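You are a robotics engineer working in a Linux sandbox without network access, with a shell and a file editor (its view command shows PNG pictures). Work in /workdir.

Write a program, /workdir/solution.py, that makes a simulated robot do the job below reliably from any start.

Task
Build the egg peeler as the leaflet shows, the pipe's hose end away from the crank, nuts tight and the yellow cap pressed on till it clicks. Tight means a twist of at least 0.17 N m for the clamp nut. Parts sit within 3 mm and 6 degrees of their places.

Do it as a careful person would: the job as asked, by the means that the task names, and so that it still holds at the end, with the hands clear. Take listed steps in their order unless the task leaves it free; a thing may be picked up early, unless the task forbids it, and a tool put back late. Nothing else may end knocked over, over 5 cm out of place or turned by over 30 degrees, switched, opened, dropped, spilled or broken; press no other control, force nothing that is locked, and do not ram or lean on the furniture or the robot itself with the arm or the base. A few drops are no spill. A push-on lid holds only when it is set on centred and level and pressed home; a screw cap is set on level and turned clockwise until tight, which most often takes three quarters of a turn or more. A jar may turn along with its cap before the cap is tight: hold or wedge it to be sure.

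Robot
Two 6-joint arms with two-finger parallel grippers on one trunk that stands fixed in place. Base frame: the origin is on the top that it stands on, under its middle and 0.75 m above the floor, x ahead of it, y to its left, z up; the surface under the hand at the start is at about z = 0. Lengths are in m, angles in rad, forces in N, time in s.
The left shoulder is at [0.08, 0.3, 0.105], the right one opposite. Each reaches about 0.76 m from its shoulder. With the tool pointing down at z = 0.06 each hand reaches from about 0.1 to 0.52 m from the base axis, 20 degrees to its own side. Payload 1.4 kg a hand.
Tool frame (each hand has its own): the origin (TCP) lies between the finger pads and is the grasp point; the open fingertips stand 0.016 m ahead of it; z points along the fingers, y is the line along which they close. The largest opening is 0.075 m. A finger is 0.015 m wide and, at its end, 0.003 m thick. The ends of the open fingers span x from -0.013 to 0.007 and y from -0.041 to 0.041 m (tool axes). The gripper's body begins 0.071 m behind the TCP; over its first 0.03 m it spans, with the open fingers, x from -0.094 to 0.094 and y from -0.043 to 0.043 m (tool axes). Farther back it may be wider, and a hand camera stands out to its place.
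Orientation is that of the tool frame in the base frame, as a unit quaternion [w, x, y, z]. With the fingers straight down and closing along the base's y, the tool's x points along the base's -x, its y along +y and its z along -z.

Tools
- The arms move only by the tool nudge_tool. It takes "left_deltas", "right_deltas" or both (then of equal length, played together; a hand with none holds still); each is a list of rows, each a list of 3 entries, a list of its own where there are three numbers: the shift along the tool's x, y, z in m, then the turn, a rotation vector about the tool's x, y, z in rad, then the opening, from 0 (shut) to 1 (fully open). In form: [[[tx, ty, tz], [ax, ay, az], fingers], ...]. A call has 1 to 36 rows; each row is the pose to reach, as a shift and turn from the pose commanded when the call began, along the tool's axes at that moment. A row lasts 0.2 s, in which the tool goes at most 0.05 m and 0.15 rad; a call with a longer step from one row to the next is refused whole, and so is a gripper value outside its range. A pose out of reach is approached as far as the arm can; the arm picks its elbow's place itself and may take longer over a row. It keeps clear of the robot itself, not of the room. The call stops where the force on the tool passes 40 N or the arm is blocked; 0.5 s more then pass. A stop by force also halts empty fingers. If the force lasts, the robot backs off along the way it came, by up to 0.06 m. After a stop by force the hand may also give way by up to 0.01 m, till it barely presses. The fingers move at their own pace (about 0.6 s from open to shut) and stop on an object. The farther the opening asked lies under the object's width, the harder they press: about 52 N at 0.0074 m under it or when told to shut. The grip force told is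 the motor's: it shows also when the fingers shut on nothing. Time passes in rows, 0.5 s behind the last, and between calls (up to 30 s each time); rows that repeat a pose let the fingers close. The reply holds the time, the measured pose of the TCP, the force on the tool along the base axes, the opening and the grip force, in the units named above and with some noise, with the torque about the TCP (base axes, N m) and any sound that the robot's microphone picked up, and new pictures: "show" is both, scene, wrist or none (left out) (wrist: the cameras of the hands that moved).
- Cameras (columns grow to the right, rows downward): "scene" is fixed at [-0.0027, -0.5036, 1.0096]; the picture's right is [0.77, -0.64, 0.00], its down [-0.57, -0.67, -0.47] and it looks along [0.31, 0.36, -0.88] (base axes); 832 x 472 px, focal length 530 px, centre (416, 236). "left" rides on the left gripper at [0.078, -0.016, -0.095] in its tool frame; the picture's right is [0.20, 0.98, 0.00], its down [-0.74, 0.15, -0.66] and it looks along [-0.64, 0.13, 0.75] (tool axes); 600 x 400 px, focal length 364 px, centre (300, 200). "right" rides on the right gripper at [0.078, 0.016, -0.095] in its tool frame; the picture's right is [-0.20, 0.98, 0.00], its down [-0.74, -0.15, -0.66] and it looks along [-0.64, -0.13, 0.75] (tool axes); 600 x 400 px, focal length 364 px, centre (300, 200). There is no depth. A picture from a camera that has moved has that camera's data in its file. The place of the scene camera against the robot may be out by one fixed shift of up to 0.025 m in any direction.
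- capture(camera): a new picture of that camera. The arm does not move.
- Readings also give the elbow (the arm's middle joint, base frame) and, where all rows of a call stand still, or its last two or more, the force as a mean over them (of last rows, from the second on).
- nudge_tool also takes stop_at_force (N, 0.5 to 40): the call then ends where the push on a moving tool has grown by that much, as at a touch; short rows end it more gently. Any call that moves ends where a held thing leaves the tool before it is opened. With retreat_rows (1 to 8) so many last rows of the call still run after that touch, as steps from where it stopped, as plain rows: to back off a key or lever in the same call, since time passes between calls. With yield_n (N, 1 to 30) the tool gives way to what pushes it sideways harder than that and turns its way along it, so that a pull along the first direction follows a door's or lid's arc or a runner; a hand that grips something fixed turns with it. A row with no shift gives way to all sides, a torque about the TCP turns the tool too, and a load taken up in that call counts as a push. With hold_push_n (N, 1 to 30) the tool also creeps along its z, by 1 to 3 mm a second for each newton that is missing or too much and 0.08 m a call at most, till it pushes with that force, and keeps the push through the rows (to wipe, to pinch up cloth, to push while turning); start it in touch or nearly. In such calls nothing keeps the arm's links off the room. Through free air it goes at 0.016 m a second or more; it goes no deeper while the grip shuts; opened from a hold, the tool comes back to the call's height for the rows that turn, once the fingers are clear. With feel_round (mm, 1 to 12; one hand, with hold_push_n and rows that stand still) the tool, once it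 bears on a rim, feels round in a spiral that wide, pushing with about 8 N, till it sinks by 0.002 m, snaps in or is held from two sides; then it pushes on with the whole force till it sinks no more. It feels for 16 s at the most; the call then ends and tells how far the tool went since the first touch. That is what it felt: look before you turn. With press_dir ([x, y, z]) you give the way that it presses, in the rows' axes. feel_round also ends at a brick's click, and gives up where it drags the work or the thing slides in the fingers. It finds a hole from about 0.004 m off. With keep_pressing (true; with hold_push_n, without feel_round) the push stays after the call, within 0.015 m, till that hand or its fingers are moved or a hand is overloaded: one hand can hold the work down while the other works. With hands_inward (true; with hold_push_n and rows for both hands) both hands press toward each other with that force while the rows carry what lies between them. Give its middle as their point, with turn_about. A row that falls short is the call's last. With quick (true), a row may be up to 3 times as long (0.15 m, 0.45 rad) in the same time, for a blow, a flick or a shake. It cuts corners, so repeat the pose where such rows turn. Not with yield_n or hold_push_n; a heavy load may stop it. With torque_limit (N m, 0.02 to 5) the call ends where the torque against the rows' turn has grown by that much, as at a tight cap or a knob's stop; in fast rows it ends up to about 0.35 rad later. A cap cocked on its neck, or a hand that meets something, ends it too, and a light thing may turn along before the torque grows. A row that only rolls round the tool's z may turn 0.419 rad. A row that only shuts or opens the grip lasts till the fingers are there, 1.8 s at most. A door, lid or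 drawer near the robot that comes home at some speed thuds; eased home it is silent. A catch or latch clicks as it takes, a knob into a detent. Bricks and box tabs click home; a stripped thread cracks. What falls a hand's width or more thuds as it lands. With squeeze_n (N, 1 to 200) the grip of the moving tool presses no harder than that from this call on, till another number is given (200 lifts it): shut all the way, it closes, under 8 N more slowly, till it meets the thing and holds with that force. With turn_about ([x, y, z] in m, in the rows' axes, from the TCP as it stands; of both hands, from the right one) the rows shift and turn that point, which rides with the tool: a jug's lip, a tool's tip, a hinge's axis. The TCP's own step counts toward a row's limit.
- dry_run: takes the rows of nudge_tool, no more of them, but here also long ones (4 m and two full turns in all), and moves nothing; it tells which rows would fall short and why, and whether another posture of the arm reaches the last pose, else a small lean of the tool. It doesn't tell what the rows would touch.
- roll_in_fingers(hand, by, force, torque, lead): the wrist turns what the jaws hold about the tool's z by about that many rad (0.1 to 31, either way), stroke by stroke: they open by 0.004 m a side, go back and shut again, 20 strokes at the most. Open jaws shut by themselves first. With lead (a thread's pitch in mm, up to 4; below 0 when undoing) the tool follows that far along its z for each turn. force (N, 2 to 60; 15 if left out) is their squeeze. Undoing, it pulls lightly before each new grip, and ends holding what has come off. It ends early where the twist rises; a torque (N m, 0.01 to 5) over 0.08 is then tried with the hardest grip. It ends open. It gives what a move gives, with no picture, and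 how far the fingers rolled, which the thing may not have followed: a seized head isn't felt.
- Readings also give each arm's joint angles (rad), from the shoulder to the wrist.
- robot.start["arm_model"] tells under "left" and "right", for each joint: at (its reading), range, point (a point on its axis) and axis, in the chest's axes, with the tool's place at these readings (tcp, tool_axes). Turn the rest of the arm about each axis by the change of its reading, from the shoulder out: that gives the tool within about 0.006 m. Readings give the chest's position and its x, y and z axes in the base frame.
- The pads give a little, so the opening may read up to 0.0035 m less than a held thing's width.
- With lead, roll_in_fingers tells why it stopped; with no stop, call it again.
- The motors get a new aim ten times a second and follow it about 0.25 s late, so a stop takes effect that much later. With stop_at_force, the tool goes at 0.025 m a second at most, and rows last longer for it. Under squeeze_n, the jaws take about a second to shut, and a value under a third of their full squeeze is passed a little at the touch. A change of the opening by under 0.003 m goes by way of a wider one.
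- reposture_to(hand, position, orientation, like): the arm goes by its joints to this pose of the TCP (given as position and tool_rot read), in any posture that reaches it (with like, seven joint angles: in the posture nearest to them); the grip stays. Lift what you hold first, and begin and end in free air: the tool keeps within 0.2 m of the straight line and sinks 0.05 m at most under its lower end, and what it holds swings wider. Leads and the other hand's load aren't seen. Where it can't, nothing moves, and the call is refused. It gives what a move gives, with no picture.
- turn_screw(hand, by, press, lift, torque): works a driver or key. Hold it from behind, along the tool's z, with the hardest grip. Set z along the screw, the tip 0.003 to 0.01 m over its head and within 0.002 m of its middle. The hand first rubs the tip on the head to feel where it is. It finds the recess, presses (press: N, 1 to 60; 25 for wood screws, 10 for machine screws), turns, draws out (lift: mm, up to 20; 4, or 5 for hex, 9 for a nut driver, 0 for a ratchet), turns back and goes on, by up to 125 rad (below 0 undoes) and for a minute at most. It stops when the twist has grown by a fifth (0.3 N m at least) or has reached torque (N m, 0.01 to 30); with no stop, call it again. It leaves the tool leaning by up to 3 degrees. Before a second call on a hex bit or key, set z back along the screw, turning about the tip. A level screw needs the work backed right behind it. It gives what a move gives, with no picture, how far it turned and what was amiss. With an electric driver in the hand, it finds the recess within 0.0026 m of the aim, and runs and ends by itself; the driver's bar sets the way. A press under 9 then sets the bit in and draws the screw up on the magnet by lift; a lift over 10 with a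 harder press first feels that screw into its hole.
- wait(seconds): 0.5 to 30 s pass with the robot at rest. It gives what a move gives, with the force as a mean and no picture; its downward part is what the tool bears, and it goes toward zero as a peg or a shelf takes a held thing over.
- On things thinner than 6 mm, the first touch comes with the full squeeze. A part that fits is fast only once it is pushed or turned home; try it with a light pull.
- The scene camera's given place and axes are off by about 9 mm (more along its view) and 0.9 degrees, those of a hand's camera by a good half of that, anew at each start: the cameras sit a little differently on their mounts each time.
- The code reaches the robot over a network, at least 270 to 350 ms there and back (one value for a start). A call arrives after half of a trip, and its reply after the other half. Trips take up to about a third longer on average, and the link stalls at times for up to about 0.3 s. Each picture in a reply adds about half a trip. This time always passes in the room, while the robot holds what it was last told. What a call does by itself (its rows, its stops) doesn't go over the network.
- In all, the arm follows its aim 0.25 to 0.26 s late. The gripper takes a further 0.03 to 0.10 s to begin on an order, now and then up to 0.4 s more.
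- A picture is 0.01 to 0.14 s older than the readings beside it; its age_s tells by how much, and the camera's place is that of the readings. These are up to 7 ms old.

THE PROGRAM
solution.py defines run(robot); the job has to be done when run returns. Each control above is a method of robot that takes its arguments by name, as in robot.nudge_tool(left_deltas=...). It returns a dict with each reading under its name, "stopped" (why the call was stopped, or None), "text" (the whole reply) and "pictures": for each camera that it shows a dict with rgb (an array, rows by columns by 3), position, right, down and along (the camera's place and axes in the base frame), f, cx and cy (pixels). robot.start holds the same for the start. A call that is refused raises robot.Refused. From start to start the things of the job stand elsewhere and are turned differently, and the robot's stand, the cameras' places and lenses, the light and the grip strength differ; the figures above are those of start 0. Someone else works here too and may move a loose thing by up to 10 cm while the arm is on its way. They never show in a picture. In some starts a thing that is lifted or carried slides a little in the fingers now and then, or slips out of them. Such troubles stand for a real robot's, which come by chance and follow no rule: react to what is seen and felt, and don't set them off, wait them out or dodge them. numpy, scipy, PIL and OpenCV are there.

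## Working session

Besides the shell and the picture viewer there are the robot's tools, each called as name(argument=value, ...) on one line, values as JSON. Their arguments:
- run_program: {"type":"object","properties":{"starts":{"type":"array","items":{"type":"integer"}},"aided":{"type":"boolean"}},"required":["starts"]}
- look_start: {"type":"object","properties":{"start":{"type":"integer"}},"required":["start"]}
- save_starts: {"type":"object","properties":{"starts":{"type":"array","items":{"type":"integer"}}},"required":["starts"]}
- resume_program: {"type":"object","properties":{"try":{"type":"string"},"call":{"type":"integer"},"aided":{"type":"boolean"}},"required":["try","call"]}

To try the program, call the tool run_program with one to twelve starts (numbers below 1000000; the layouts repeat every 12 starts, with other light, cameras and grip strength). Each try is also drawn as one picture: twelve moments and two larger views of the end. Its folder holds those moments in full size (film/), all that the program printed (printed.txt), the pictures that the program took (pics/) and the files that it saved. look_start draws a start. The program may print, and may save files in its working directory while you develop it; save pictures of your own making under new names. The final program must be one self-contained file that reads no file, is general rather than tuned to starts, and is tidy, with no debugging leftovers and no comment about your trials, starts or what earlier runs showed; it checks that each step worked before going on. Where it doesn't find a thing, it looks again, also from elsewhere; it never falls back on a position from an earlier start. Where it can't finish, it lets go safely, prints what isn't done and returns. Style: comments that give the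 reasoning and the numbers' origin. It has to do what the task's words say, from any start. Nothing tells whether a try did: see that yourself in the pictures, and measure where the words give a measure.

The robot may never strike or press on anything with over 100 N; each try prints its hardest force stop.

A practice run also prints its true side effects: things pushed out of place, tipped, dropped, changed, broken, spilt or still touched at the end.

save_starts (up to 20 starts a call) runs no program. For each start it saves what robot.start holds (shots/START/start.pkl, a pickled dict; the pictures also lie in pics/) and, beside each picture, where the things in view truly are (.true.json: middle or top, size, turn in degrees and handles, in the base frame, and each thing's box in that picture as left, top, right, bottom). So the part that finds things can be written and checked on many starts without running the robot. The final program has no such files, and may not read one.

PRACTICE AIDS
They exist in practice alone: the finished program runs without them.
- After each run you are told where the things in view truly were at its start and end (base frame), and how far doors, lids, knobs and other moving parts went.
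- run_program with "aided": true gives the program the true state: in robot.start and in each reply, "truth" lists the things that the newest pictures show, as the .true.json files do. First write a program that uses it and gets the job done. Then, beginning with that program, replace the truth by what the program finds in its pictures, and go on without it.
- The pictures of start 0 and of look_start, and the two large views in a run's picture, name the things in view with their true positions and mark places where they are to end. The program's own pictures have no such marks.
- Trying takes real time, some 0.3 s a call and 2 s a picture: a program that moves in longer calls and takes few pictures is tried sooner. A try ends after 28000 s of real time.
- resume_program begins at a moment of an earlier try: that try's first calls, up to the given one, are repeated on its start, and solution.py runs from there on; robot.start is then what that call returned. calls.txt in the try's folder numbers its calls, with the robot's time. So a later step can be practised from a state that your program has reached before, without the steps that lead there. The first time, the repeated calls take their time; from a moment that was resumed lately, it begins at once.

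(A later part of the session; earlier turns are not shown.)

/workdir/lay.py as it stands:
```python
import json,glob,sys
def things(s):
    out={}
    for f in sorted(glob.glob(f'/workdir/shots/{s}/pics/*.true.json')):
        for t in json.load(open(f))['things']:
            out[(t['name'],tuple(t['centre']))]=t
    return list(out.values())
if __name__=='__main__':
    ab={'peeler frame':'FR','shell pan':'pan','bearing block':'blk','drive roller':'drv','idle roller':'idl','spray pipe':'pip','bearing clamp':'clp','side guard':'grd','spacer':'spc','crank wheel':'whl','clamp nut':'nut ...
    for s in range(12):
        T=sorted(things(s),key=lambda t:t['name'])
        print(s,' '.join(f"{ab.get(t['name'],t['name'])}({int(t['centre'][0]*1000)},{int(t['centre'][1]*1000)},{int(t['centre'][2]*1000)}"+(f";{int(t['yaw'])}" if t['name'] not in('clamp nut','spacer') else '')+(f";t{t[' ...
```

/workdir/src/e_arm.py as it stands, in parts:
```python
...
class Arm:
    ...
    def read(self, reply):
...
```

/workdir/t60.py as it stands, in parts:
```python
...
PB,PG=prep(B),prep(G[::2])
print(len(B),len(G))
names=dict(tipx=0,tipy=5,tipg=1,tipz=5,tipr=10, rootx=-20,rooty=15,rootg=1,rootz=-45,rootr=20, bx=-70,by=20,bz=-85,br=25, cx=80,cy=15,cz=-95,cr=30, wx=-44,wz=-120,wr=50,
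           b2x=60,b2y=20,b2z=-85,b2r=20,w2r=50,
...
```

```bash
cd /workdir; cat > t61.py <<'E'
src=open('t60.py').read()
exec(src[:src.index('names=dict')])
names=dict(tipx=-4,tipy=38,tipz=-2, rootx=-5,rooty=48,rootz=-58,rootr=6, bx=-65,by=35,bz=-64,br=20, cx=81,cy=20,cz=-111,cr=6, wx=-41,wz=-135,wr=18,
           ply=85,plz=30,plr=53, shr=58, uar=53, mr=20,mbr=58,mbz=50,far=30)
keys=list(names); x0=np.array([names[k] for k in keys],float)
def seg(X,a,b):
    d=(b-a)[:,None]; t=np.clip(((X-a[:,None])*d).sum(-1)/(d*d).sum(-1),0,1); return np.linalg.norm(X-a[:,None]-t[...,None]*d,axis=-1)
def dist(x,P,full=False):
    p=dict(zip(keys,x)); T,sd,op,m,sk=P; o=np.ones(len(T))
    pts=[];rad=[]
    for s in (1,-1):
        pts+=[np.c_[p['tipx']*o,s*p['tipy']*o,p['tipz']*o],np.c_[p['rootx']*o,s*p['rooty']*o,p['rootz']*o],np.c_[p['bx']*o,s*p['by']*o,p['bz']*o]]
        rad+=[0,p['rootr'],p['br']]
    pts+=[np.c_[p['cx']*o,-sd*p['cy'],p['cz']*o],np.c_[p['wx']*o,0*o,p['wz']*o]]; rad+=[p['cr'],p['wr']]
    X=np.stack(pts,1); X=X@np.swapaxes(T[:,:3,:3],1,2)+T[:,None,:3,3]; rad=np.array(rad)
    Z=0*sk[:,0]
    F=X*[1,1,1]; F[...,1]=np.abs(F[...,1])
    plate=seg(F,Z+[60,300-p['ply'],p['plz']],Z+[60,300+p['ply'],p['plz']])-p['plr']
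    sh=np.linalg.norm(X-sk[:,0][:,None],axis=-1)-p['shr']
    ua=seg(X,sk[:,0],sk[:,1])-p['uar']
    mast=np.linalg.norm(X[...,:2],axis=-1)-p['mr']
    mb=seg(X,Z-[0,0,50],Z+[0,0,p['mbz']])-p['mbr']
    d=np.stack([plate,sh,ua,mast,mb],-1)-rad[:,None]
    fa=np.linalg.norm(np.linspace(sk[:,1],sk[:,2],7)[...,:2],axis=-1).min(0)-p['far']
    d=np.c_[d.reshape(len(T),-1),fa]
    return d if full else d.min(1)
def res(x): return np.r_[dist(x,PB),np.minimum(dist(x,PG),0)*0.7,(x-x0)*0.05]
best=None; rng=np.random.default_rng(0)
for k in range(4):
    r=least_squares(res,(x0 if best is None else best.x)+rng.normal(size=len(x0))*(k>0)*6,loss='soft_l1',f_scale=3,max_nfev=40,diff_step=None)
    print(r.cost,flush=True)
    if best is None or r.cost<best.cost: best=r
x=best.x; print({k:round(v,1) for k,v in zip(keys,x.tolist())})
d=dist(x,PB)
for m in range(3): print(m,np.percentile(d[PB[3]==m],[0,2,10,50,90,98,100]).round(0))
print('good',np.percentile(dist(x,PG),[0,1,5]))
import collections
a=dist(x,PB,True).argmin(1); hn='tip root b tip root b cam w fa'.split(); rn='plate sh ua mast mb'.split()
print(collections.Counter((hn[i//5],rn[i%5]) for i in a).most_common())
T,sd,op,m,sk=PG
print('min mast distances in good poses: forearm',np.sort(np.linalg.norm(np.linspace(sk[:,1],sk[:,2],7)[...,:2],axis=-1).min(0))[:10],'wrist',np.sort(np.linalg.norm(sk[:,3,:2],axis=-1))[:10])
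E
time python t61.py; cat mock.py
```

```text
1670 7308
9306.559017725522
9303.682334860923
9302.937043899208
9304.941132259755
{'tipx': -4.3, 'tipy': 37.1, 'tipz': -0.5, 'rootx': -5.6, 'rooty': 47.8, 'rootz': -58.9, 'rootr': 6.9, 'bx': -64.7, 'by': 34.6, 'bz': -63.6, 'br': 20.3, 'cx': 81.0, 'cy': 19.4, 'cz': -110.9, 'cr': 7.3, 'wx': -41.5, 'wz': -140.7, 'wr': 18.7, 'ply': 70.7, 'plz': 32.9, 'plr': 56.2, 'shr': 57.4, 'uar': 52.5, 'mr': 17.9, 'mbr': 59.6, 'mbz': 49.0, 'far': 13.5}
0 [-18. -10.  -5.  -0.   4.   7.  11.]
1 [-15. -13.  -8.   2.   8.  11.  12.]
2 [-18. -13.  -8.   0.   7.   8.  10.]
good [-19.69  -0.26   8.2 ]
[(('tip', 'plate'), 468), (('root', 'sh'), 346), (('cam', 'ua'), 277), (('cam', 'sh'), 127), (('b', 'sh'), 101), (('b', 'plate'), 73), (('root', 'plate'), 72), (('tip', 'sh'), 56), (('tip', 'mb'), 47), (('cam', 'mast'), 30), (('cam', 'plate'), 22), (('root', 'mb'), 18), (('cam', 'mb'), 9), (('b', 'mb'), 8), (('w', 'sh'), 7), (('root', 'ua'), 3), (('b', 'mast'), 3), (('w', 'mast'), 2), (('root', 'mast'), 1)]
min mast distances in good poses: forearm [42.48 48.12 51.81 53.63 55.66 56.7  56.94 57.12 57.32 62.19] wrist [45.42 59.96 68.81 74.36 77.86 80.31 80.75 80.94 81.64 82.59]
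from devtools import *
import lay
class Mock:
    class Refused(Exception): pass
    def __init__(s,n):
        s.start=pickle.load(open(f'/workdir/shots/{n}/start.pkl','rb')); s.cmd={}; s.gap={}; s.t=0; s.n=0; s.strokes=0; s.presses=0; s.fail=set()
        for h in HANDS: s.cmd[h]=Arm(h,s.start).reading; s.gap[h]=0.075
    def reposture_to(s,hand,position,orientation,like):
        s.cmd[hand]=pose(Rotation.from_quat(np.roll(orientation,-1)).as_matrix(),position); return s.nudge_tool()
    def dry_run(s,**k): return {'text':'ok'}
    def nudge_tool(s,show='none',**k):
        r={'stopped':None,'pictures':{}}; s.n+=1; s.t+=0.85
        for h in HANDS:
            rows=k.get(h+'_deltas')
            if rows:
                assert len(rows)<=36; s.t+=0.2*len(rows)
                P=np.array([np.eye(4)]+[pose(rot(a),p) for p,a,o in rows]); m=3 if k.get('quick') else 1
                if (strides(P)*0.94).max()>m: raise s.Refused(f'step {strides(P).max():.2f} row {strides(P).argmax()} of {len(rows)}')
                s.cmd[h]=s.cmd[h]@P[-1]; o=rows[-1][2]*0.075
                if o>0: s.gap[h]=o; s.__dict__['o'+h]=o
                else:
                    f=sys._getframe(4); s.gap[h]=f.f_locals['carry'].width-0.001 if f.f_code.co_name=='pick' else s.gap[h] if s.gap[h]<s.__dict__.get('o'+h,0) else max(s.__dict__.get('o'+h,0)-0.0095,0)
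                if 'torque_limit' in k:
                    s.strokes+=1
                    if s.strokes>=3: r['stopped']='torque'; s.cmd[h]=s.cmd[h]@inv(P[-1])
                    if s.strokes==4: s.strokes=0
                if any(f.name=='press_home' for f in traceback.extract_stack()): r['heard']='snap'
                if show!='none': r['pictures'][h]={'rgb':np.full((400,600,3),128,np.uint8),'f':364,'cx':300,'cy':200}; C=s.cmd[h]@camera_mount(h); r['pictures'][h].update(right=C[:3,0],down=C[:3,1],along=C[:3,2])
            x,y,z,w=Rotation.from_matrix(s.cmd[h][:3,:3]).as_quat()
            r.update({h+'_tool_rot':[w,x,y,z],h+'_position':s.cmd[h][:3,3].copy(),h+'_finger_gap':s.gap[h],h+'_contact_force':[0,0,0],h+'_wrist_torque':[0,0,0],h+'_joint angles':[0]*7})
        return r
def fakefit(view,shape,T,prior,blurs=0,hiders=(),expected=None): return Match(T,0.7,view.edges_of(shape,T,hiders,300)[1],np.eye(6)*1e6)
def scene_of(J,s):
    f=f'/workdir/runs/009_start{s}/things.pkl'; sc=J.scene
    TR=truths(pickle.load(open(f'/workdir/runs/009_start{s}/log.pkl','rb')))+lay.things(s); TR=list({(t['name'],*np.round(t['centre'],2)):t for t in TR}.values())
    get=lambda n:[t for t in TR if t['name']==n]
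    fr=get('peeler frame')[0]; sc.things.append(Thing(FRAME,shift(*fr['centre'][:2])@turn(EZ,fr['yaw']*DEG)))
    g=min(get('side guard'),key=lambda t:t['centre'][0])['centre']; sc.things.append(Thing(LEAFLET,shift(g[0]+0.12,g[1]+0.27))); d=get('drive roller')[0]
    t=Thing(TRAY,shift(g[0]-0.055,g[1]-0.05)); t.shape=FITTED_TRAYS['right']; sc.things.append(t)
    Td=shift(*d['centre'])@turn(EZ,d['yaw']*DEG)@shift(x=-0.014); t=Thing(TRAY,laid_flat(Td@turn(EZ,np.pi/2)@shift(0.011,-0.012))); t.shape=FITTED_TRAYS['left']; sc.things.append(t)
    for k in PARTS:
        for t in get(k.name):
            c={'bearing clamp':(0,0,12),'crank wheel':(0,0,10)}.get(k.name,(OFF.get(k.name,0),0,0))
            R=turn(EZ,t['yaw']*DEG)@turn(EY,np.pi/2*(t['tilt']>70 and k in (NUT,SPACER,CAP)))
            th=Thing(k,shift(*t['centre'])@R@shift(*-np.array(c)*MM),1)
            if sc.missing([k]) and not any(th.overlaps(o) for o in sc.of(k)): sc.things.append(th)
    lack=[k.name for k in sc.missing(PARTS)]
    for k in sc.missing(PARTS):
        while sc.missing([k]): sc.things.append(Thing(k,J.stops(k,J.relief(),k.rests[0])[2],1))
    return lack
if __name__=='__main__':
  lib.fit=fakefit; lib.slid=lambda v,s,T,*a:T; lib.rate=lambda v,k,T,h,b,p:fakefit(v,k.shape,T,p,b,h); lib.Lookout.seek=lambda s,k,p:None
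  def _push(s,arm,T,force,place=None):
    if not np.isfinite(arm.lead(arm.joints_for(T),force,np.zeros(3))).all(): print('NANPUSH')
    return s.aim_at(arm,arm.joints_for(T),0.18)
  lib.Rig.push=_push; lib.Arm.orders=lambda s,a:a
  for s in map(int,sys.argv[2:]):
    R=Mock(s); J=Job(R); t0=time.time(); print('==',s,'lack',scene_of(J,s)); out=[]
    def nt(*a):
        if sys.argv[1]=='v' and not a[0].startswith(' ') or sys.argv[1]=='vv': note(*a)
        if a[0]=='PICK': out.append(f"{a[1].split()[-1][:3]}{a[2][0].upper()}{a[3]:.0f}"+('>' if a[-1] is not False else ''))
        if a[0]=='TURN': out.append(f"t{a[1][0]}{a[2]}")
        if a[0]=='TROUBLE':
            out.append(f"!{a[1]}"[:60])
            if sys.argv[1]!='q': short_trace(a[1]); globals()['TB']=a[1].__traceback__; raise KeyboardInterrupt
    lib.note=nt
    for steps in STAGES:
        try: J.build(steps)
        except Trouble as e: out.append('FAIL')
        except KeyboardInterrupt:
            while TB.tb_next: TB=TB.tb_next
            v=TB.tb_frame.f_locals
            if 'near' in v: k=(v['near']-v['allowed']).min(1).argmax(); note(v['arm'].hand,v['start'],v['goal'],v['near'][k]/MM,len(v['near']),v['tools'][k,[0,-1],:3,3]/MM)
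            break
    J.stand_clear() if sys.argv[1]=='q' else 0; print(' '.join(k for k,_ in itertools.groupby(out)),'| t',int(R.t),'calls',R.n,'cpu',int(time.time()-t0),flush=True)
real	0m30.077s
user	0m29.949s
sys	0m0.096s
```

```bash
cd /workdir; cat src/j_hands.py
```

```text
# ---------------------------------------------------------------- the leaflet

class Step:
    """A kind of part goes on a seat (mm, in the frame). It first meets what guides it `entry` mm
    higher, is lowered as far as `release`, and lies at `rest` when the fingers have left it."""

    def __init__(self, kind, place, entry, release=0, rest=0):
        self.kind, self.seat = kind, shift(*np.array(place) * MM)
        self.entry, self.release, self.rest = entry * MM, release * MM, rest * MM


MIDDLE = sum(PIERS) / 2
STAGES = [[Step(PAN, (MIDDLE, 0, 30), 66)],
          [Step(BLOCK, (x, 0, 63), 50) for x in PIERS],
          [Step(DRIVE, (MIDDLE, -ROLLER_Y, 62.5), 18)],
          [Step(IDLER, (MIDDLE, ROLLER_Y, 62.5), 18, 11)],  # no finger fits between the rollers
          [Step(CLAMP, (x, 0, 96), 24) for x in PIERS],
          [Step(NUT, (x, y * STUD_Y, 93), 14, 6, 6) for x in PIERS for y in BOTH],  # it rests on the thread
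          [Step(GUARD, (MIDDLE, y * GUARD_Y, 81.3), 22) for y in BOTH],
          [Step(SPACER, (*SPINDLE_XY, 61), 58)],
          [Step(WHEEL, (*SPINDLE_XY, 84), 32)],
          [Step(CAP, (*SPINDLE_XY, 104), 10, 2.5)],  # it meets its catch there
          [Step(PIPE, (MIDDLE, 0, 132), 14)]]


# ---------------------------------------------------------------- taking parts and putting them down

# The fingers come square to a part with what its pinch has to spare; at a cost, with half of it.
# Where they can't get square to it they come at a slant, and tip it into line as they close.
Approach = namedtuple("Approach", "slant spare cost")
APPROACHES = [Approach(shift(z=8 * MM) @ turn(EX, angle * DEG) @ shift(z=-8 * MM), spare, cost) for angle, spare, cost
              in ((0, 1, 0), (0, 0.5, 2), (-14, 1.7, 2.5), (14, 1.7, 2.5), (-26, 2.2, 4), (26, 2.2, 4))]

# One carry of a part: `grasp` is the tool's pose in the part's frame, and `stop` the place on
# the table where it is to be put down for another grasp, or None if it goes to its seat.
Carry = namedtuple("Carry", "cost arm grasp approach width spare stop")


def leaning_poses(kind, T):
    """Poses in which a part leans by 24 degrees on its lower edge, and falls back to T when let
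    go (the spacer, the tallest, tips over at 40). So a part that lies on its side can be stood
    up without tilting the hand by 45 degrees, at which its body would meet the table."""
    found = []
    for angle in np.arange(0, 360, 45) * DEG:
        U = nudged(T, np.r_[0, 0, 0, 24 * DEG * np.cos(angle), 24 * DEG * np.sin(angle), 0])
        found.append(shift(z=apply(T, kind.shape.corners)[:, 2].min() - apply(U, kind.shape.corners)[:, 2].min()) @ U)
    return found


class Hands(Lookout):

    def __init__(self, robot):
        super().__init__(robot)
        self.regrasps = 0  # since a part was last fitted; each makes the next dearer

    def taking_costs(self, kind, T, reliefs, approach=APPROACHES[0]):
        """[arm, grasp, symmetry], for a part that lies at T."""
        grasps = GRASPS[kind]
        tools, gaps = grasps.tools @ approach.slant, grasps.width + approach.spare * grasps.spare
        return approach.cost + np.array([grasp_costs(arm, T, tools, gaps, relief, 0.012)
                                         for arm, relief in zip(self.arms, reliefs)])

    def seating_costs(self, arm, step, tools, widths, relief, lenient=False):
        goal, rise = self.scene.frame.pose @ shift(z=step.release) @ step.seat, step.entry - step.release + 5 * MM
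        return 1.5 * grasp_costs(arm, goal, tools, widths + 4 * MM, relief, rise, lenient)

    def stops(self, kind, relief, rest):
        """Poses, well spread, in which a part can rest free on the table or on a tray: most of them
        within easy reach of both arms, and some of each alone. The table is only known to reach
        as far to the sides as the arms' feet and the trays."""
        sides = [-0.35, 0.35] + [tray.place[1] + 0.15 * side for tray in self.scene.of(TRAY) for side in BOTH]
        poses = headings_of(kind, rest, 0.2 * kind.radius)
        reach = np.array([np.linalg.norm(CELLS - BASE[hand], axis=1) for hand in HANDS])
        cramped = np.maximum(0.22 - reach.min(0), 0) + np.maximum(0.19 - np.linalg.norm(CELLS, axis=1), 0)
        wishes = [np.abs(reach.max(0) - 0.37)] * max(3, 14 // len(poses)) + list(np.abs(reach - 0.3) + 0.1 * reach[::-1])
        found = []
        for T in poses:
            X = CELLS[:, None] + apply(T, thinned(kind.shape.edges, 120)[:, :3])
            ground = relief.under(X).min(1)
            free = (relief.under(X, 14).max(1) < ground + 0.5 * MM) & (ground < 9 * MM)
            free &= (X[..., 1].min(1) > min(sides)) & (X[..., 1].max(1) < max(sides)) & (X[..., 0].min(1) > 0.02)
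            for wish in wishes:
                if free.any():
                    k = np.where(free, wish + 2 * cramped, np.inf).argmin()
                    found.append(shift(*CELLS[k, :2], ground[k]) @ T)
                    free &= np.linalg.norm(CELLS - CELLS[k], axis=1) > 0.07
        return found

    def detours(self, thing):
        """Stops for a thing, and for each the number of the one in whose pose it comes to rest."""
        kind, relief = thing.kind, self.relief(None, [thing])
        stops = self.stops(kind, relief, kind.rests[0])
        ends = list(range(len(stops)))
        if thing.pose[2, 2] < 0.5:
            for end in ends[:3]:
                leaning = leaning_poses(kind, stops[end])
                stops, ends = stops + leaning, ends + [end] * len(leaning)
            stops += self.stops(kind, relief, kind.rest_like(thing.pose))[::2]
            ends += range(len(ends), len(stops))
        return stops, ends

    def plan(self, thing, step, detours=True):
        """The first carry of the cheapest way to get a thing to its seat. Where no grasp suits
        both ends, that way leads over one or two stops on the table."""
        grasps, reliefs = GRASPS[thing.kind], [self.relief(arm, [thing]) for arm in self.arms]
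        onward = np.array([self.seating_costs(arm, step, grasps.tools, grasps.width, relief).min(1)
                           for arm, relief in zip(self.arms, reliefs)])
        take = self.taking_costs(thing.kind, thing.pose, reliefs)[None]
        if (take[0].min(2) + onward).min() > onward.min() + 3:
            take = np.array([self.taking_costs(thing.kind, thing.pose, reliefs, way) for way in APPROACHES])
        first = take.min((0, 3)) + grasps.cost
        stops, via, regrasp = [], np.zeros(onward.shape, int), 3.5 + 1.5 * self.regrasps
        if detours and (first + onward).min() > first.min() + regrasp + (grasps.cost + onward).min() + 1:
            stops, ends = self.detours(thing)
            there = np.array([self.taking_costs(thing.kind, T, reliefs).min(2) for T in stops])
            for _ in range(2 * bool(stops)):
                from_stop = regrasp + (there[ends] + grasps.cost + onward).min((1, 2))
                ways = np.concatenate([onward[None], there + from_stop[:, None, None]])
                via, onward = np.where(ways.argmin(0) > 0, ways.argmin(0), via), ways.min(0)
        a, k = np.unravel_index((first + onward).argmin(), first.shape)
        way, symmetry = np.unravel_index(take[:, a, k].argmin(), take[:, a, k].shape)
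        return Carry(first[a, k] + onward[a, k], self.arms[a], grasps.tools[k, symmetry] @ APPROACHES[way].slant,
                     APPROACHES[way], grasps.width[k], grasps.spare[k], [None, *stops][via[a, k]])

    def over(self, arm, T, height):
        """The posture that has the tool so much over T. Where the wrist can't keep it upright, or
        the hand would near its own arm, that height is made by leaning the whole arm back."""
        limit = max(crowding(arm.hand, arm.joints_for(T)) + MM, -4 * MM)
        for share in (1, 0.75, 0.5, 0.25, 0):
            q = arm.joints_for(shift(z=share * height) @ T)
            if arm.ease(q) > 0.03 and not crowding(arm.hand, q) > limit:
                break
        return q - [0, (1 - share) * height / np.linalg.norm((T[:3, 3] - BASE[arm.hand])[:2]), 0, 0, 0, 0]

    def rise(self, arm, height):
        path = through(np.array([arm.joints, self.over(arm, arm.tool, height / 2), self.over(arm, arm.tool, height)]), 4)
        return self.play({arm: paced(arm.hand, path, 0.3)})

    def descend(self, arm, T):
        self.settle(arm, arm.true_tool(self.over(arm, T, 0.02)), 1.8 * MM)
        self.glide(arm, T)
        self.settle(arm, T, 1.4 * MM)

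    def sink(self, arm, T, stride):
        """Go straight down toward T by strides, till the hand is there or something holds it up;
        tell which. The arm gives by about 2 mm a newton, so a stride also bounds the push."""
        height = arm.tool[2, 3] - T[2, 3]
        while height > 0:
            height = height - stride if height > 1.3 * stride else 0
            if not self.glide(arm, shift(z=height) @ T, 0.12, keep=0) or arm.tool[2, 3] - T[2, 3] > height + 4.5 * MM:
                return False
        return True

    def refit(self, view, thing, reach):
        """A picture tells little of how far away a thin part is, but it can't lie under the ground."""
        hiders = self.scene.hiders(view, thing.pose, thing.kind.radius, [thing] + self.scene.of(TRAY))
        matches = [rate(view, thing.kind, T, hiders, (6, 4, 2.5, 1.5, 0.8), leeway(6, 2, 4, 8))
                   for T in (thing.pose, slid(view, thing.shape, thing.pose, reach, hiders))]
        match = max(matches, key=lambda match: match.score)
        corners = apply(match.pose, thing.shape.corners)
        lowest = corners[corners[:, 2].argmin()]
        sunk = self.scene.ground(lowest[:2]) - lowest[2] - MM
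        if 0 < sunk < 6 * MM:
            sight = match.pose[:3, 3] - view.eye
            raised = rate(view, thing.kind, shift(*sight * sunk / sight[2]) @ match.pose, hiders, (1.5, 0.8),
                          leeway(6, 0.2, 0.3, 8))
            return raised if raised.score > 0.8 * match.score else match
        return match

    def inspect(self, thing, arm, reach):
        """Bring a thing's pose up to date from where the hand is, unless little of it is in sight."""
        match = self.refit(self.look(arm), thing, reach)
        note(" see", thing.kind.name, arm.hand, match.score, match.share, gap_between(match.pose, thing.pose) * U)
        if match.share > 0.12:
            if match.score < 0.33:
                raise Missing(thing)
            thing.pose = match.pose

    def approach(self, thing, step):
        """Hover over a thing, and settle on a carry that the robot can make."""
        arm = None
        for _ in range(14):
            carry = self.plan(thing, step)
            if not np.isfinite(carry.cost):
                break
            T = thing.pose @ carry.grasp
            if carry.arm is not arm:
                arm = carry.arm
                arm.opening = 1.0
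                self.go(arm, self.over(arm, T, 0.075))
                self.inspect(thing, arm, 0.015)
                continue
            arm.opening = min((carry.width + carry.approach.spare * carry.spare) / FULL_GAP, 1)
            if self.can_reach(arm, arm.joints_for(T)):
                return carry
            arm.setbacks.append(T)
        raise Awkward(thing)

    def pick(self, thing, step):
        carry = self.approach(thing, step)
        arm = carry.arm
        note("PICK", thing.kind.name, arm.hand, carry.cost, thing.place / MM, carry.grasp[:3, 3] / MM, (thing.pose @ carry.grasp)[:3, 2] * 10, carry.stop is not None and carry.stop[:3, 3] / MM)
        self.grip(arm, arm.opening * FULL_GAP)  # up here, the fingers sweep nothing along as they narrow
        self.go(arm, self.over(arm, thing.pose @ carry.grasp, 0.03))
        before = thing.pose
        self.inspect(thing, arm, 0.004)
        thing.pose = thing.kind.nearest(thing.pose, before)
        T = thing.pose @ carry.grasp
        self.descend(arm, T)
        self.grip(arm, 0)
        note(" gap", arm.gap / MM, carry.width / MM, "off", gap_between(arm.tool, T) * U)
        if not (arm.grips and -2 * MM < carry.width - arm.gap < 4 * MM):  # the pads give by up to 3.5 mm
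            arm.setbacks.append(T)
            self.let_go(arm)
            raise Trouble(f"the fingers missed the {thing.kind.name}")
        arm.load, arm.width, arm.spare, arm.taken_at, thing.held = thing, arm.gap, carry.spare, arm.tool, True
        slip = gap_between(inv(arm.tool) @ T, np.eye(4)) * [1, 0, 1, 0, 1, 0]  # the pads take out the rest
        arm.hold = nudged(np.eye(4), slip) @ carry.approach.slant @ inv(carry.grasp)
        self.lift_clear(arm)
        return carry

    def lift_clear(self, arm):
        """Go straight up till the hand and its load are off all pegs, studs and slots."""
        sunk = -clearance(self.relief(), arm.tool[None], arm.gap, 2, arm.load_points())[0]
        self.rise(arm, np.clip(sunk + 0.012, 0.028, 0.09))

    def let_go(self, arm):
        """Open, by no more than there is room for, and go up."""
        self.relax(arm)
        wide = arm.gap + max(1.3 * arm.spare, 6 * MM)
        roomy = clearance(self.relief(), arm.tool[None], wide, 1)[0] > 0
        if arm.load:
            arm.load.pose, arm.load.held, arm.load = arm.tool @ arm.hold, False, None
        self.grip(arm, wide if roomy else arm.gap + 6 * MM)
        self.rise(arm, 0.04)

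    def fit_load(self, view):
        """Find the held part in the picture. The pads centre it and set it square to them, but
        it may have slid down between them, and pivoted about the line on which they close."""
        arm = view.arm
        if not arm.grips:
            raise Trouble(f"the {arm.load.kind.name} has slipped out")
        axes = np.kron(np.eye(2), view.tool[:3, :3])
        pivot = 4 if arm.load.kind.radius > 0.03 else 1.5  # a small part has no lever to be turned by
        prior = axes @ np.diag(1 / np.r_[np.array([3, 0.4, 2]) * MM, np.array([1.5, pivot, 1.5]) * DEG] ** 2) @ axes.T
        hiders = self.scene.hiders(view, view.tool @ arm.hold, arm.load.kind.radius, self.scene.of(TRAY))
        down = -view.tool[2, :3] * [1, 0, 1]
        best = best_worth = None
        for drop, angle in itertools.product(np.arange(0, 31, 5) * MM, np.array([0, -9, 9, -19, 19, -30, 30]) * DEG):
            T = view.tool @ turn(EY, angle) @ shift(*drop * down) @ arm.hold
            match = fit(view, arm.load.shape, T, prior, (9, 6, 4, 2.5, 1.5, 0.8), hiders)
            worth = match.score * ramp(match.share, 0.05, 0.2) - 0.07 * bool(drop) - 0.12 * bool(angle)
            if best is None:
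                best, best_worth = match, match.score
            elif worth > best_worth:
                best, best_worth = match, worth
            if best_worth > 0.5:
                break
        hold = arm.load.kind.nearest(inv(view.tool) @ best.pose, arm.hold)
        note("  load", best.score, best.share, gap_between(hold, arm.hold) * U)
        if best.score > 0.3:
            arm.hold = hold

    def set_down(self, arm, stop):
        """Stand the load on the table: at that stop, or else where it suits the way it is held."""
        thing, relief = arm.load, self.relief(arm)
        self.regrasps += 1
        for height in (0.05, 0.014):
            T = self.cheapest(arm, [stop], relief)
            if T is None:
                T = self.cheapest(arm, self.detours(thing)[0], relief)
            if T is None:
                return self.put_back(arm)
            stop = T @ arm.hold
            self.go(arm, self.over(arm, T, height))
            self.fit_load(self.look(arm))
        T = thing.kind.nearest(stop, arm.tool @ arm.hold) @ inv(arm.hold)
        self.settle(arm, shift(z=8 * MM) @ T, 2.5 * MM)
        self.sink(arm, shift(z=-2.5 * MM) @ T, 6 * MM)
        note("SET", thing.kind.name, stop[:3, 3] / MM, gap_between(arm.tool, T) * U, self.stopped[:60])
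        self.let_go(arm)
        thing.pose = self.scene.at_rest(thing.kind, stop)

    def put_back(self, arm):
        """Lower a load that sits askew in the fingers where it came from, till it touches."""
        note("PUT BACK")
        self.go(arm, self.over(arm, arm.taken_at, 0.06))
        self.sink(arm, arm.taken_at, 7 * MM)
        self.let_go(arm)

    def cheapest(self, arm, places, relief):
        """The best tool pose that has the load at one of the places, if there is any."""
        tools = (GRASPS[arm.load.kind].symmetries @ inv(arm.hold))[None]
        options = [(cost, T @ tool) for T in places for cost, tool in
                   zip(grasp_costs(arm, T, tools, np.array([arm.width + 6 * MM]), relief, 0.015, True)[0], tools[0])]
        cost, T = min(options, key=lambda option: option[0], default=(np.inf, None))
        return T if np.isfinite(cost) else None
```

```bash
cd /workdir; cat src/k_fit.py src/l_job.py
```

```text
# ---------------------------------------------------------------- fitting parts to the frame

# How a guard goes into its slots, which are 5.6 mm wide and end 69.5 mm from the middle. Leaning by
# 12 degrees, its lowest edge may land anywhere in a slot or on the near lip, and can go 8 mm deep.
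# Each move gives the two ends of that edge (mm from the middle between the slots' tops: toward the
# first end, the way it leans, up), a force (N), and the end that pushes with it.
GUARD_LEAN = 12 * DEG
SLOTTING = [([(65.5, -1.2, 3), (-71.5, -1.2, 13)], (0, 0, 0), 0),
            ([(65.5, -1.2, -2), (-71.5, -1.2, 9)], (0, 0, -1.3), 0),
            ([(69.5, 2.3, -3), (-67.5, -1.2, 9)], (1.8, 2, -2), 0),
            ([(69.3, 1.3, -7.5), (-67.5, -1.2, 5)], (0.8, 0, -1.2), 0),
            ([(69.3, 1.3, -7.5), (-67.5, -1.2, -2)], (0.8, 0, -1), 1),
            ([(69.3, 1.3, -7.5), (-67.5, 2.3, -3)], (0.8, 2, -1.3), 1),
            ([(69.0, 1.3, -7.5), (-68.0, 1.3, -7.5)], (0.3, 0, -1.2), 1)]


class Fitter(Hands):

    def seat_pose(self, step, height):
        return self.scene.frame.pose @ shift(z=height) @ step.seat

    def seating(self, arm, step):
        """The best tool pose for putting the load, as it is held now, on its seat."""
        tools = (GRASPS[step.kind].symmetries @ inv(arm.hold))[None]
        cost = self.seating_costs(arm, step, tools, np.array([arm.width]), self.relief(arm), True)[0]
        tools = self.seat_pose(step, 0) @ tools[0]
        if not np.isfinite(cost.min()):
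            arm.setbacks += [T for T in tools[::1 + len(tools) // 12] if T[2, 2] < -0.3]
            raise Trouble(f"the {step.kind.name} can't be fitted as it is held")
        return tools[np.argmin(cost + 0.5 * np.linalg.norm(tools[:, :3, :3] - arm.tool[:3, :3], axis=(1, 2)))]

    def onto(self, arm, step, height):
        """The tool pose that has the load so much over its seat, turned no more than it must be."""
        return step.kind.nearest(self.seat_pose(step, height), arm.tool @ arm.hold) @ inv(arm.hold)

    def off_seat(self, step, T, height):
        """How far a part at T is from being so much over its seat: a shift and a turn."""
        return gap_between(T, step.kind.nearest(self.seat_pose(step, height), T))

    def clear_view(self, view):
        """That view if it shows enough of the frame past the load, else one from a little aside."""
        arm, whole, relief = view.arm, self.scene.assembly(), self.relief(view.arm)

        def worth(q):
            imagined = copy.copy(view)
            imagined.joints = q
            imagined.refresh()
            return min(imagined.edges_of(whole, self.scene.frame.pose, arm.held(imagined), 300)[1], 0.4)

        if worth(view.joints) > 0.22:
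            return view
        options = [(0.0, view.joints)]
        for far, angle in itertools.product((0.05, 0.09, 0.14), np.arange(0, 360, 45) * DEG):
            q = self.over(arm, shift(far * np.cos(angle), far * np.sin(angle)) @ view.tool, 0.015)
            if arm.ease(q) > 0.03 and crowding(arm.hand, q) < -0.01 \
                    and clearance(relief, arm.true_tool(q[None]), arm.gap, 6, arm.load_points()) > 0.012:
                options.append((worth(q) - 1.5 * far, q))
        self.go(arm, max(options, key=lambda option: option[0])[1])
        return self.look(arm)

    def bring(self, arm, step):
        """Carry the load to just over its seat; tell how well the frame's place is known there."""
        self.go(arm, self.over(arm, shift(z=step.entry) @ self.seating(arm, step), 0.035))
        view = self.look(arm)
        self.fit_load(view)
        known = self.place_frame(self.clear_view(view))
        self.go(arm, arm.joints_for(shift(z=step.entry + 5 * MM) @ self.seating(arm, step)))
        return known

    def line_up(self, arm, known, goal):
        """Hold the load where goal() says, by the latest pictures, within the parts' millimetre of play."""
        for _ in range(3):
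            view = self.look(arm)
            self.fit_load(view)
            before, known = self.scene.frame.pose, self.fit_frame(view, known)
            self.settle(arm, goal(), 1.2 * MM)
            note("  off", gap_between(arm.tool, goal()) * U)
            if FRAME.apart(self.scene.frame.pose, before) < 1.2 * MM:
                break

    def height(self, arm, step):
        return self.off_seat(step, arm.tool @ arm.hold, 0)[2]

    def along_guide(self, arm, step, height):
        """Like `onto`, but straight under a load that has entered: its guide knows best."""
        return shift(*self.off_seat(step, arm.tool @ arm.hold, 0)[:2]) @ self.onto(arm, step, height)

    def lower(self, arm, step, aside):
        """Lower the load, most gently over the first 12 mm, where it may catch. It is pushed with
        4 N where it sticks, and onto a seat that is to bear it."""
        first = max(min(self.height(arm, step), step.entry) - 12 * MM, step.release)
        entered = self.sink(arm, shift(*aside) @ self.onto(arm, step, first), 5 * MM)
        for _ in range(3):
            down = entered and self.sink(arm, self.along_guide(arm, step, step.release), 12 * MM)
            height = self.height(arm, step)
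            if not down or step.release < step.rest + 5 * MM:
                self.push(arm, self.along_guide(arm, step, max(height - MM, step.release)), -4 * EZ)
            entered = self.height(arm, step) < height - 4 * MM
            if down or not entered:
                break
        note(" down", self.off_seat(step, arm.tool @ arm.hold, step.release) * U, arm.force, self.stopped[:60])

    def is_down(self, arm, step):
        self.fit_load(self.look(arm))
        off = self.off_seat(step, arm.tool @ arm.hold, step.release)
        return np.linalg.norm(off[:2]) < 5 * MM and off[2] < 4 * MM and np.linalg.norm(off[3:]) < 4 * DEG

    def drop_in(self, arm, step, known, attempt):
        """Lower the load straight onto its seat. Where it catches, lift it off and try 2 mm aside:
        the arm is too soft to drag it there."""
        self.line_up(arm, known, lambda: self.onto(arm, step, step.entry + 3 * MM))
        aside = np.zeros(3)
        for angle in (0, 180, 90, 270, None):
            self.lower(arm, step, aside)
            if self.is_down(arm, step):
                return True
            off = self.off_seat(step, arm.tool @ arm.hold, 0)
            if angle is None or np.linalg.norm(off[3:]) > 6 * DEG or np.linalg.norm(off[:2]) > 7 * MM:
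                return False
            aside = self.scene.frame.pose[:3, :3] @ rot(EZ * (angle + 45 * attempt) * DEG) @ EX * 2 * MM
            self.relax(arm)
            self.glide(arm, shift(*aside) @ self.onto(arm, step, off[2] + 6 * MM), keep=0)

    def aslant(self, arm, step, signs, ends):
        """The tool pose that has the guard leaning, with the ends of its lowest edge at places as
        in SLOTTING, and those places. `signs` tell which end goes first and which way it leans."""
        first, second = np.array(ends) * [*signs, 1] * MM + (82 * MM - step.seat[2, 3]) * EZ
        R = swing(EX, unit(first - second) * signs[0]) @ rot(-EX * signs[1] * GUARD_LEAN)
        T = self.seat_pose(step, 0) @ pose(R, first) @ shift(*GUARD.shape.corners.min(0) * [*signs, -1])
        return GUARD.nearest(T, arm.tool @ arm.hold) @ inv(arm.hold), apply(self.seat_pose(step, 0), [first, second])

    def slot_in(self, arm, step, known, attempt):
        """A guard has under a millimetre of play and no chamfers, and its slots are out of sight. So
        it goes in aslant, one end after the other, and is pushed against their walls to find them."""
        bias = np.array([0, (0, -1.5, 1.5)[attempt], 0])
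        choices = list(itertools.product(BOTH, BOTH))
        tools = np.array([[self.aslant(arm, step, signs, SLOTTING[0][0])[0] for signs in choices]])
        cost = grasp_costs(arm, np.eye(4), tools, np.array([arm.width]), self.relief(arm), 0, True)[0]
        nearer = np.sign(apply(inv(step.seat) @ inv(self.scene.frame.pose), arm.tool[:3, 3])[0])
        signs = choices[np.argmin(np.minimum(cost, 50) + [2 * (end != nearer) for end, _ in choices])]
        note("  slot", signs, cost, nearer)
        self.glide(arm, shift(z=3 * MM) @ self.aslant(arm, step, signs, SLOTTING[0][0])[0])
        self.line_up(arm, known, lambda: self.aslant(arm, step, signs, SLOTTING[0][0] + bias)[0])
        for ends, force, end in SLOTTING[1:]:
            T, places = self.aslant(arm, step, signs, ends + bias)
            self.push(arm, T, self.scene.frame.pose[:3, :3] @ (np.array(force) * [*signs, 1]), places[end])
            reached = apply(arm.tool @ inv(T), places)
            note("   ends", (apply(inv(self.seat_pose(step, 0)), reached) / MM * [*signs, 1]).ravel(), arm.force)
            if np.linalg.norm((reached - places)[:, :2], axis=1).max() > 7.5 * MM:  # it has slid over a wall
                return False
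        self.glide(arm, self.along_guide(arm, step, self.height(arm, step)), keep=0)
        self.lower(arm, step, np.zeros(3))
        return self.is_down(arm, step)

    def insert(self, arm, step):
        for attempt in range(3):
            if (self.slot_in if step.kind is GUARD else self.drop_in)(arm, step, self.bring(arm, step), attempt):
                return
            self.relax(arm)
            self.rise(arm, step.entry + 0.015 - self.height(arm, step))
        arm.setbacks.append(self.onto(arm, step, 0))
        raise Trouble(f"the {step.kind.name} does not go onto its seat")

    def see_on_seat(self, view, thing, step, expected):
        """Find a part that has been let go at its seat, or has stuck on the way down to it."""
        hiders = self.scene.hiders(view, self.seat_pose(step, 0), thing.kind.radius, [thing] + self.scene.of(TRAY))
        best = None
        for height in [expected, *np.arange(0, step.entry + 5 * MM, 5 * MM)]:
            match = rate(view, thing.kind, self.seat_pose(step, height), hiders, (5, 3, 1.5, 0.8), leeway(1, 3, 2, 2))
            if best is None or match.score > best.score + 0.08:
                best = match
            if best.score > 0.6:
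                break
        note(" seated", thing.kind.name, best.score, best.share, self.off_seat(step, best.pose, expected) * U)
        return best

    def check_seat(self, arm, thing, step):
        """Count a part as fitted if it is seen within the task's 3 mm and safely within its 6 degrees."""
        thing.pose = self.seat_pose(step, step.rest)
        for _ in range(2):
            view = self.look(arm)
            self.place_frame(view)
            match = self.see_on_seat(view, thing, step, step.rest)
            off = self.off_seat(step, match.pose, step.rest)
            if match.score > 0.33 and np.linalg.norm(off[:3]) < 3 * MM and np.linalg.norm(off[3:]) < 5 * DEG:
                thing.seat, thing.pose = shift(z=step.rest) @ step.seat, self.seat_pose(step, step.rest)
                return
            self.rise(arm, 0.03)
        if match.score < 0.33:
            raise Missing(thing)
        thing.pose = match.pose
        raise Trouble(f"the {thing.kind.name} is not down on its seat")

    def plan_strokes(self, nut, step):
        """The arm, and the tool poses over the nut's seat, of the longest easy clockwise stroke.
        The hand stays 2.5 mm high, so that the pads cover the nut all along its 6 mm of thread."""
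        leans = turns(1, np.pi + np.arange(-50, 51, 5) * DEG) @ shift(PAD_MIDDLE, 0, -11 * MM)
        tools = shift(z=2.5 * MM) @ turns(2, -np.arange(0, 2 * np.pi, STROKE_STEP)) @ leans[:, None]
        best = (0,)
        for arm in self.arms:
            cost = np.tile(grasp_costs(arm, self.seat_pose(step, 0), tools, np.full(len(tools), NUT_OPENING),
                                       self.relief(arm, [nut]), 0.004), 2)
            for n in range(4, 20):
                worst = sliding_window_view(cost, n, axis=1).max(-1)
                k, first = np.unravel_index(worst.argmin(), worst.shape)
                worth = (n - 1) / (2.5 + worst[k, first])
                if worth > best[0]:
                    best = worth, arm, tools[k, np.arange(first, first + n) % tools.shape[1]]
        if len(best) == 1:
            raise Trouble("no hand can turn the nut")
        return best[1:]

    def stroke(self, arm, tools):
        """Turn the nut through these poses or till it resists, open and go back; tell how far
        it went, and whether its twist stopped it."""
        self.settle(arm, tools[0], 1.8 * MM)
        start, path = arm.tool, arm.joints_for(tools)
        path += joint_angles(arm.hand, arm.aim) - arm.joints
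        rows = np.linspace(0, len(path) - 1, int(strides(tools).sum() / 0.93) + 2)
        ahead = [np.interp(rows, np.arange(len(path)), angles) for angles in path.T]
        arm.opening = 0.0
        self.play({arm: np.array([arm.aim, *tool_pose(arm.hand, np.transpose(ahead))[1:]])}, torque_limit=NUT_TWIST)
        turned, stopped = -gap_between(arm.tool, start)[5], self.stopped
        note("   stroke", turned / DEG, gap_between(arm.tool, start)[:3] / MM, arm.gap / MM, arm.torque[2], stopped[:70])
        if not arm.grips or (stopped and "torque" not in stopped):
            raise Trouble("the fingers came off the nut")
        arm.opening = NUT_OPENING / FULL_GAP
        back = path[max(int(turned / STROKE_STEP - 0.5), 0)::-1]
        self.play({arm: np.array([arm.aim, *paced(arm.hand, np.r_[[joint_angles(arm.hand, arm.aim)], back], 2.4)])},
                  quick=True)
        return turned, bool(stopped)

    def tighten(self, nut, step):
        arm, tools = self.plan_strokes(nut, step)
        note("TURN", arm.hand, len(tools) * 7.5 - 7.5, (self.seat_pose(step, 0) @ tools[0])[:3, 2] * 10, tools[0][:3, 3] / MM)
        arm.opening = NUT_OPENING / FULL_GAP
        self.go(arm, self.over(arm, self.seat_pose(step, 0) @ tools[len(tools) // 2], 0.03))
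        self.place_frame(self.look(arm))
        tools = self.seat_pose(step, 0) @ tools
        self.go(arm, self.over(arm, tools[0], 0.022))
        self.descend(arm, tools[0])
        total, held_fast = 0.0, 0
        while held_fast < 2:  # the second stroke in a row that the twist stops has to stop at once
            if total > 11 * 2 * np.pi or (QUICK and total > QUICK):
                if QUICK:
                    return self.rise(arm, 0.04)
                raise Trouble("the nut turns without getting tight")
            turned, resisted = self.stroke(arm, tools)
            total += turned + 5 * DEG
            held_fast = resisted * (held_fast + 1 if turned < 15 * DEG else 1)
        self.rise(arm, 0.04)
        nut.seat = step.seat
        view = self.look(arm)
        self.place_frame(view)
        match = self.see_on_seat(view, nut, step, 0)
        note("TIGHT", total / 2 / np.pi)
        if match.score < 0.33 or self.off_seat(step, match.pose, 0)[2] > 2.5 * MM:
            raise Trouble("the nut resists before it is down")

    def press_home(self, arm, step):
        """Press the cap on while the fingers keep it level, 3 N harder each time; its catch takes about 11 N."""
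        T = self.along_guide(arm, step, self.height(arm, step) - MM)
        for force in range(7, 29, 3):
            self.push(arm, T, -force * EZ)
            note("  press", force, arm.force, self.off_seat(step, arm.tool @ arm.hold, 0) * U, self.heard, self.stopped[:60])
            if "snap" in self.heard or "click" in self.heard:
                return
        arm.setbacks.append(T)
        raise Trouble("the cap has not clicked")


STROKE_STEP = 7.5 * DEG
NUT_OPENING = 0.029  # 3 mm to spare on each side of a nut
NUT_TWIST = 0.32  # the task's 0.17 N m, and up to 0.1 N m that the wrist's friction adds to the reading
QUICK = 0


# ---------------------------------------------------------------- the job

class Job(Fitter):

    def __init__(self, robot):
        super().__init__(robot)
        self.placed = {}  # the part that is on each step's seat
        self.done = set()

    def choose(self, steps):
        """Of the parts and seats that are left of one stage, the pair to begin with."""
        kind = steps[0].kind
        if not self.scene.loose(kind):
            self.seek(kind, [])
        things = self.scene.loose(kind)
        if not things:
            raise Trouble(f"no {kind.name} is to be seen")
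        if len(things) == len(steps) == 1:
            return things[0], steps[0]
        costs = np.minimum([[self.plan(thing, step, False).cost for step in steps] for thing in things], 15)
        i, j = min(zip(*linear_sum_assignment(costs)), key=lambda pair: costs[pair])
        return things[i], steps[j]

    def advance(self, steps):
        """Do one of these steps, or bring a part nearer to its seat."""
        step = next((step for step in steps if step in self.placed), None)
        if step is None:
            thing, step = self.choose(steps)
            carry = self.pick(thing, step)
            if carry.stop is not None:
                return self.set_down(carry.arm, carry.stop)
            self.heard = ""
            self.insert(carry.arm, step)
            if step.kind is CAP:
                self.press_home(carry.arm, step)
            self.let_go(carry.arm)
            if step.kind is not CAP:  # its click has told that it is home
                self.check_seat(carry.arm, thing, step)
            self.placed[step], self.regrasps = thing, 0
        thing = self.placed[step]
        if step.kind is NUT:
            self.tighten(thing, step)
        thing.seat, thing.pose = step.seat, self.seat_pose(step, 0)
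        self.done.add(step)

    def free_hands(self):
        """Take each hand off whatever it is at. A load that has slipped out is returned, with the
        way that it was carried."""
        lost = []
        for arm in self.arms:
            if arm.load and not arm.grips:
                lost.append((arm.load, np.linspace(arm.load.place, (arm.tool @ arm.hold)[:3, 3], 8)))
                arm.load = None
            if not arm.load and arm.opening == 0:
                self.let_go(arm)
            elif clearance(self.relief(), arm.tool[None], arm.gap, 4, arm.load_points()) < 0.012:
                self.relax(arm)
                self.lift_clear(arm)
        return lost

    def recover(self, trouble):
        """Get back to empty hands and a true picture of the table."""
        lost = self.free_hands()
        thing = getattr(trouble, "thing", None)
        if thing is self.scene.frame:
            self.seek_frame()
        elif thing is not None and thing in self.scene.things:
            lost.append((thing, [thing.place]))
            if isinstance(trouble, Missing):
                self.scene.mirages.append(thing)
        for thing, _ in lost:
            self.scene.things.remove(thing)
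        for arm in self.arms:
            if arm.load:
                self.fit_load(self.look(arm))
                self.set_down(arm, arm.load.pose)
        for thing, places in lost:
            self.seek(thing.kind, places)

    def build(self, steps):
        """Do one stage of the leaflet, taking up again whatever goes wrong."""
        trouble = None
        for _ in range(8 + 4 * len(steps)):
            try:
                if trouble:
                    self.recover(trouble)
                    trouble = None
                self.advance([step for step in steps if step not in self.done])
            except Trouble as new:
                note("TROUBLE", new)
                trouble = new
            if self.done.issuperset(steps):
                return
        raise trouble or Trouble(f"the {steps[0].kind.name} can't be brought to its seat")

    def stand_clear(self):
        self.free_hands()
        for arm in self.arms:
            if arm.load:
                self.put_back(arm)
        self.park(self.arms)


def run(robot):
    job = Job(robot)
    try:
        job.survey()
        for steps in STAGES:
            job.build(steps)
    except Trouble as trouble:
        left = [step.kind.name for steps in STAGES for step in steps if step not in job.done]
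        print(f"Gave up, as {trouble}. Not done: {', '.join(left)}.")
    try:
        job.stand_clear()
    except Trouble as trouble:
        print(f"The hands are not clear: {trouble}.")
```

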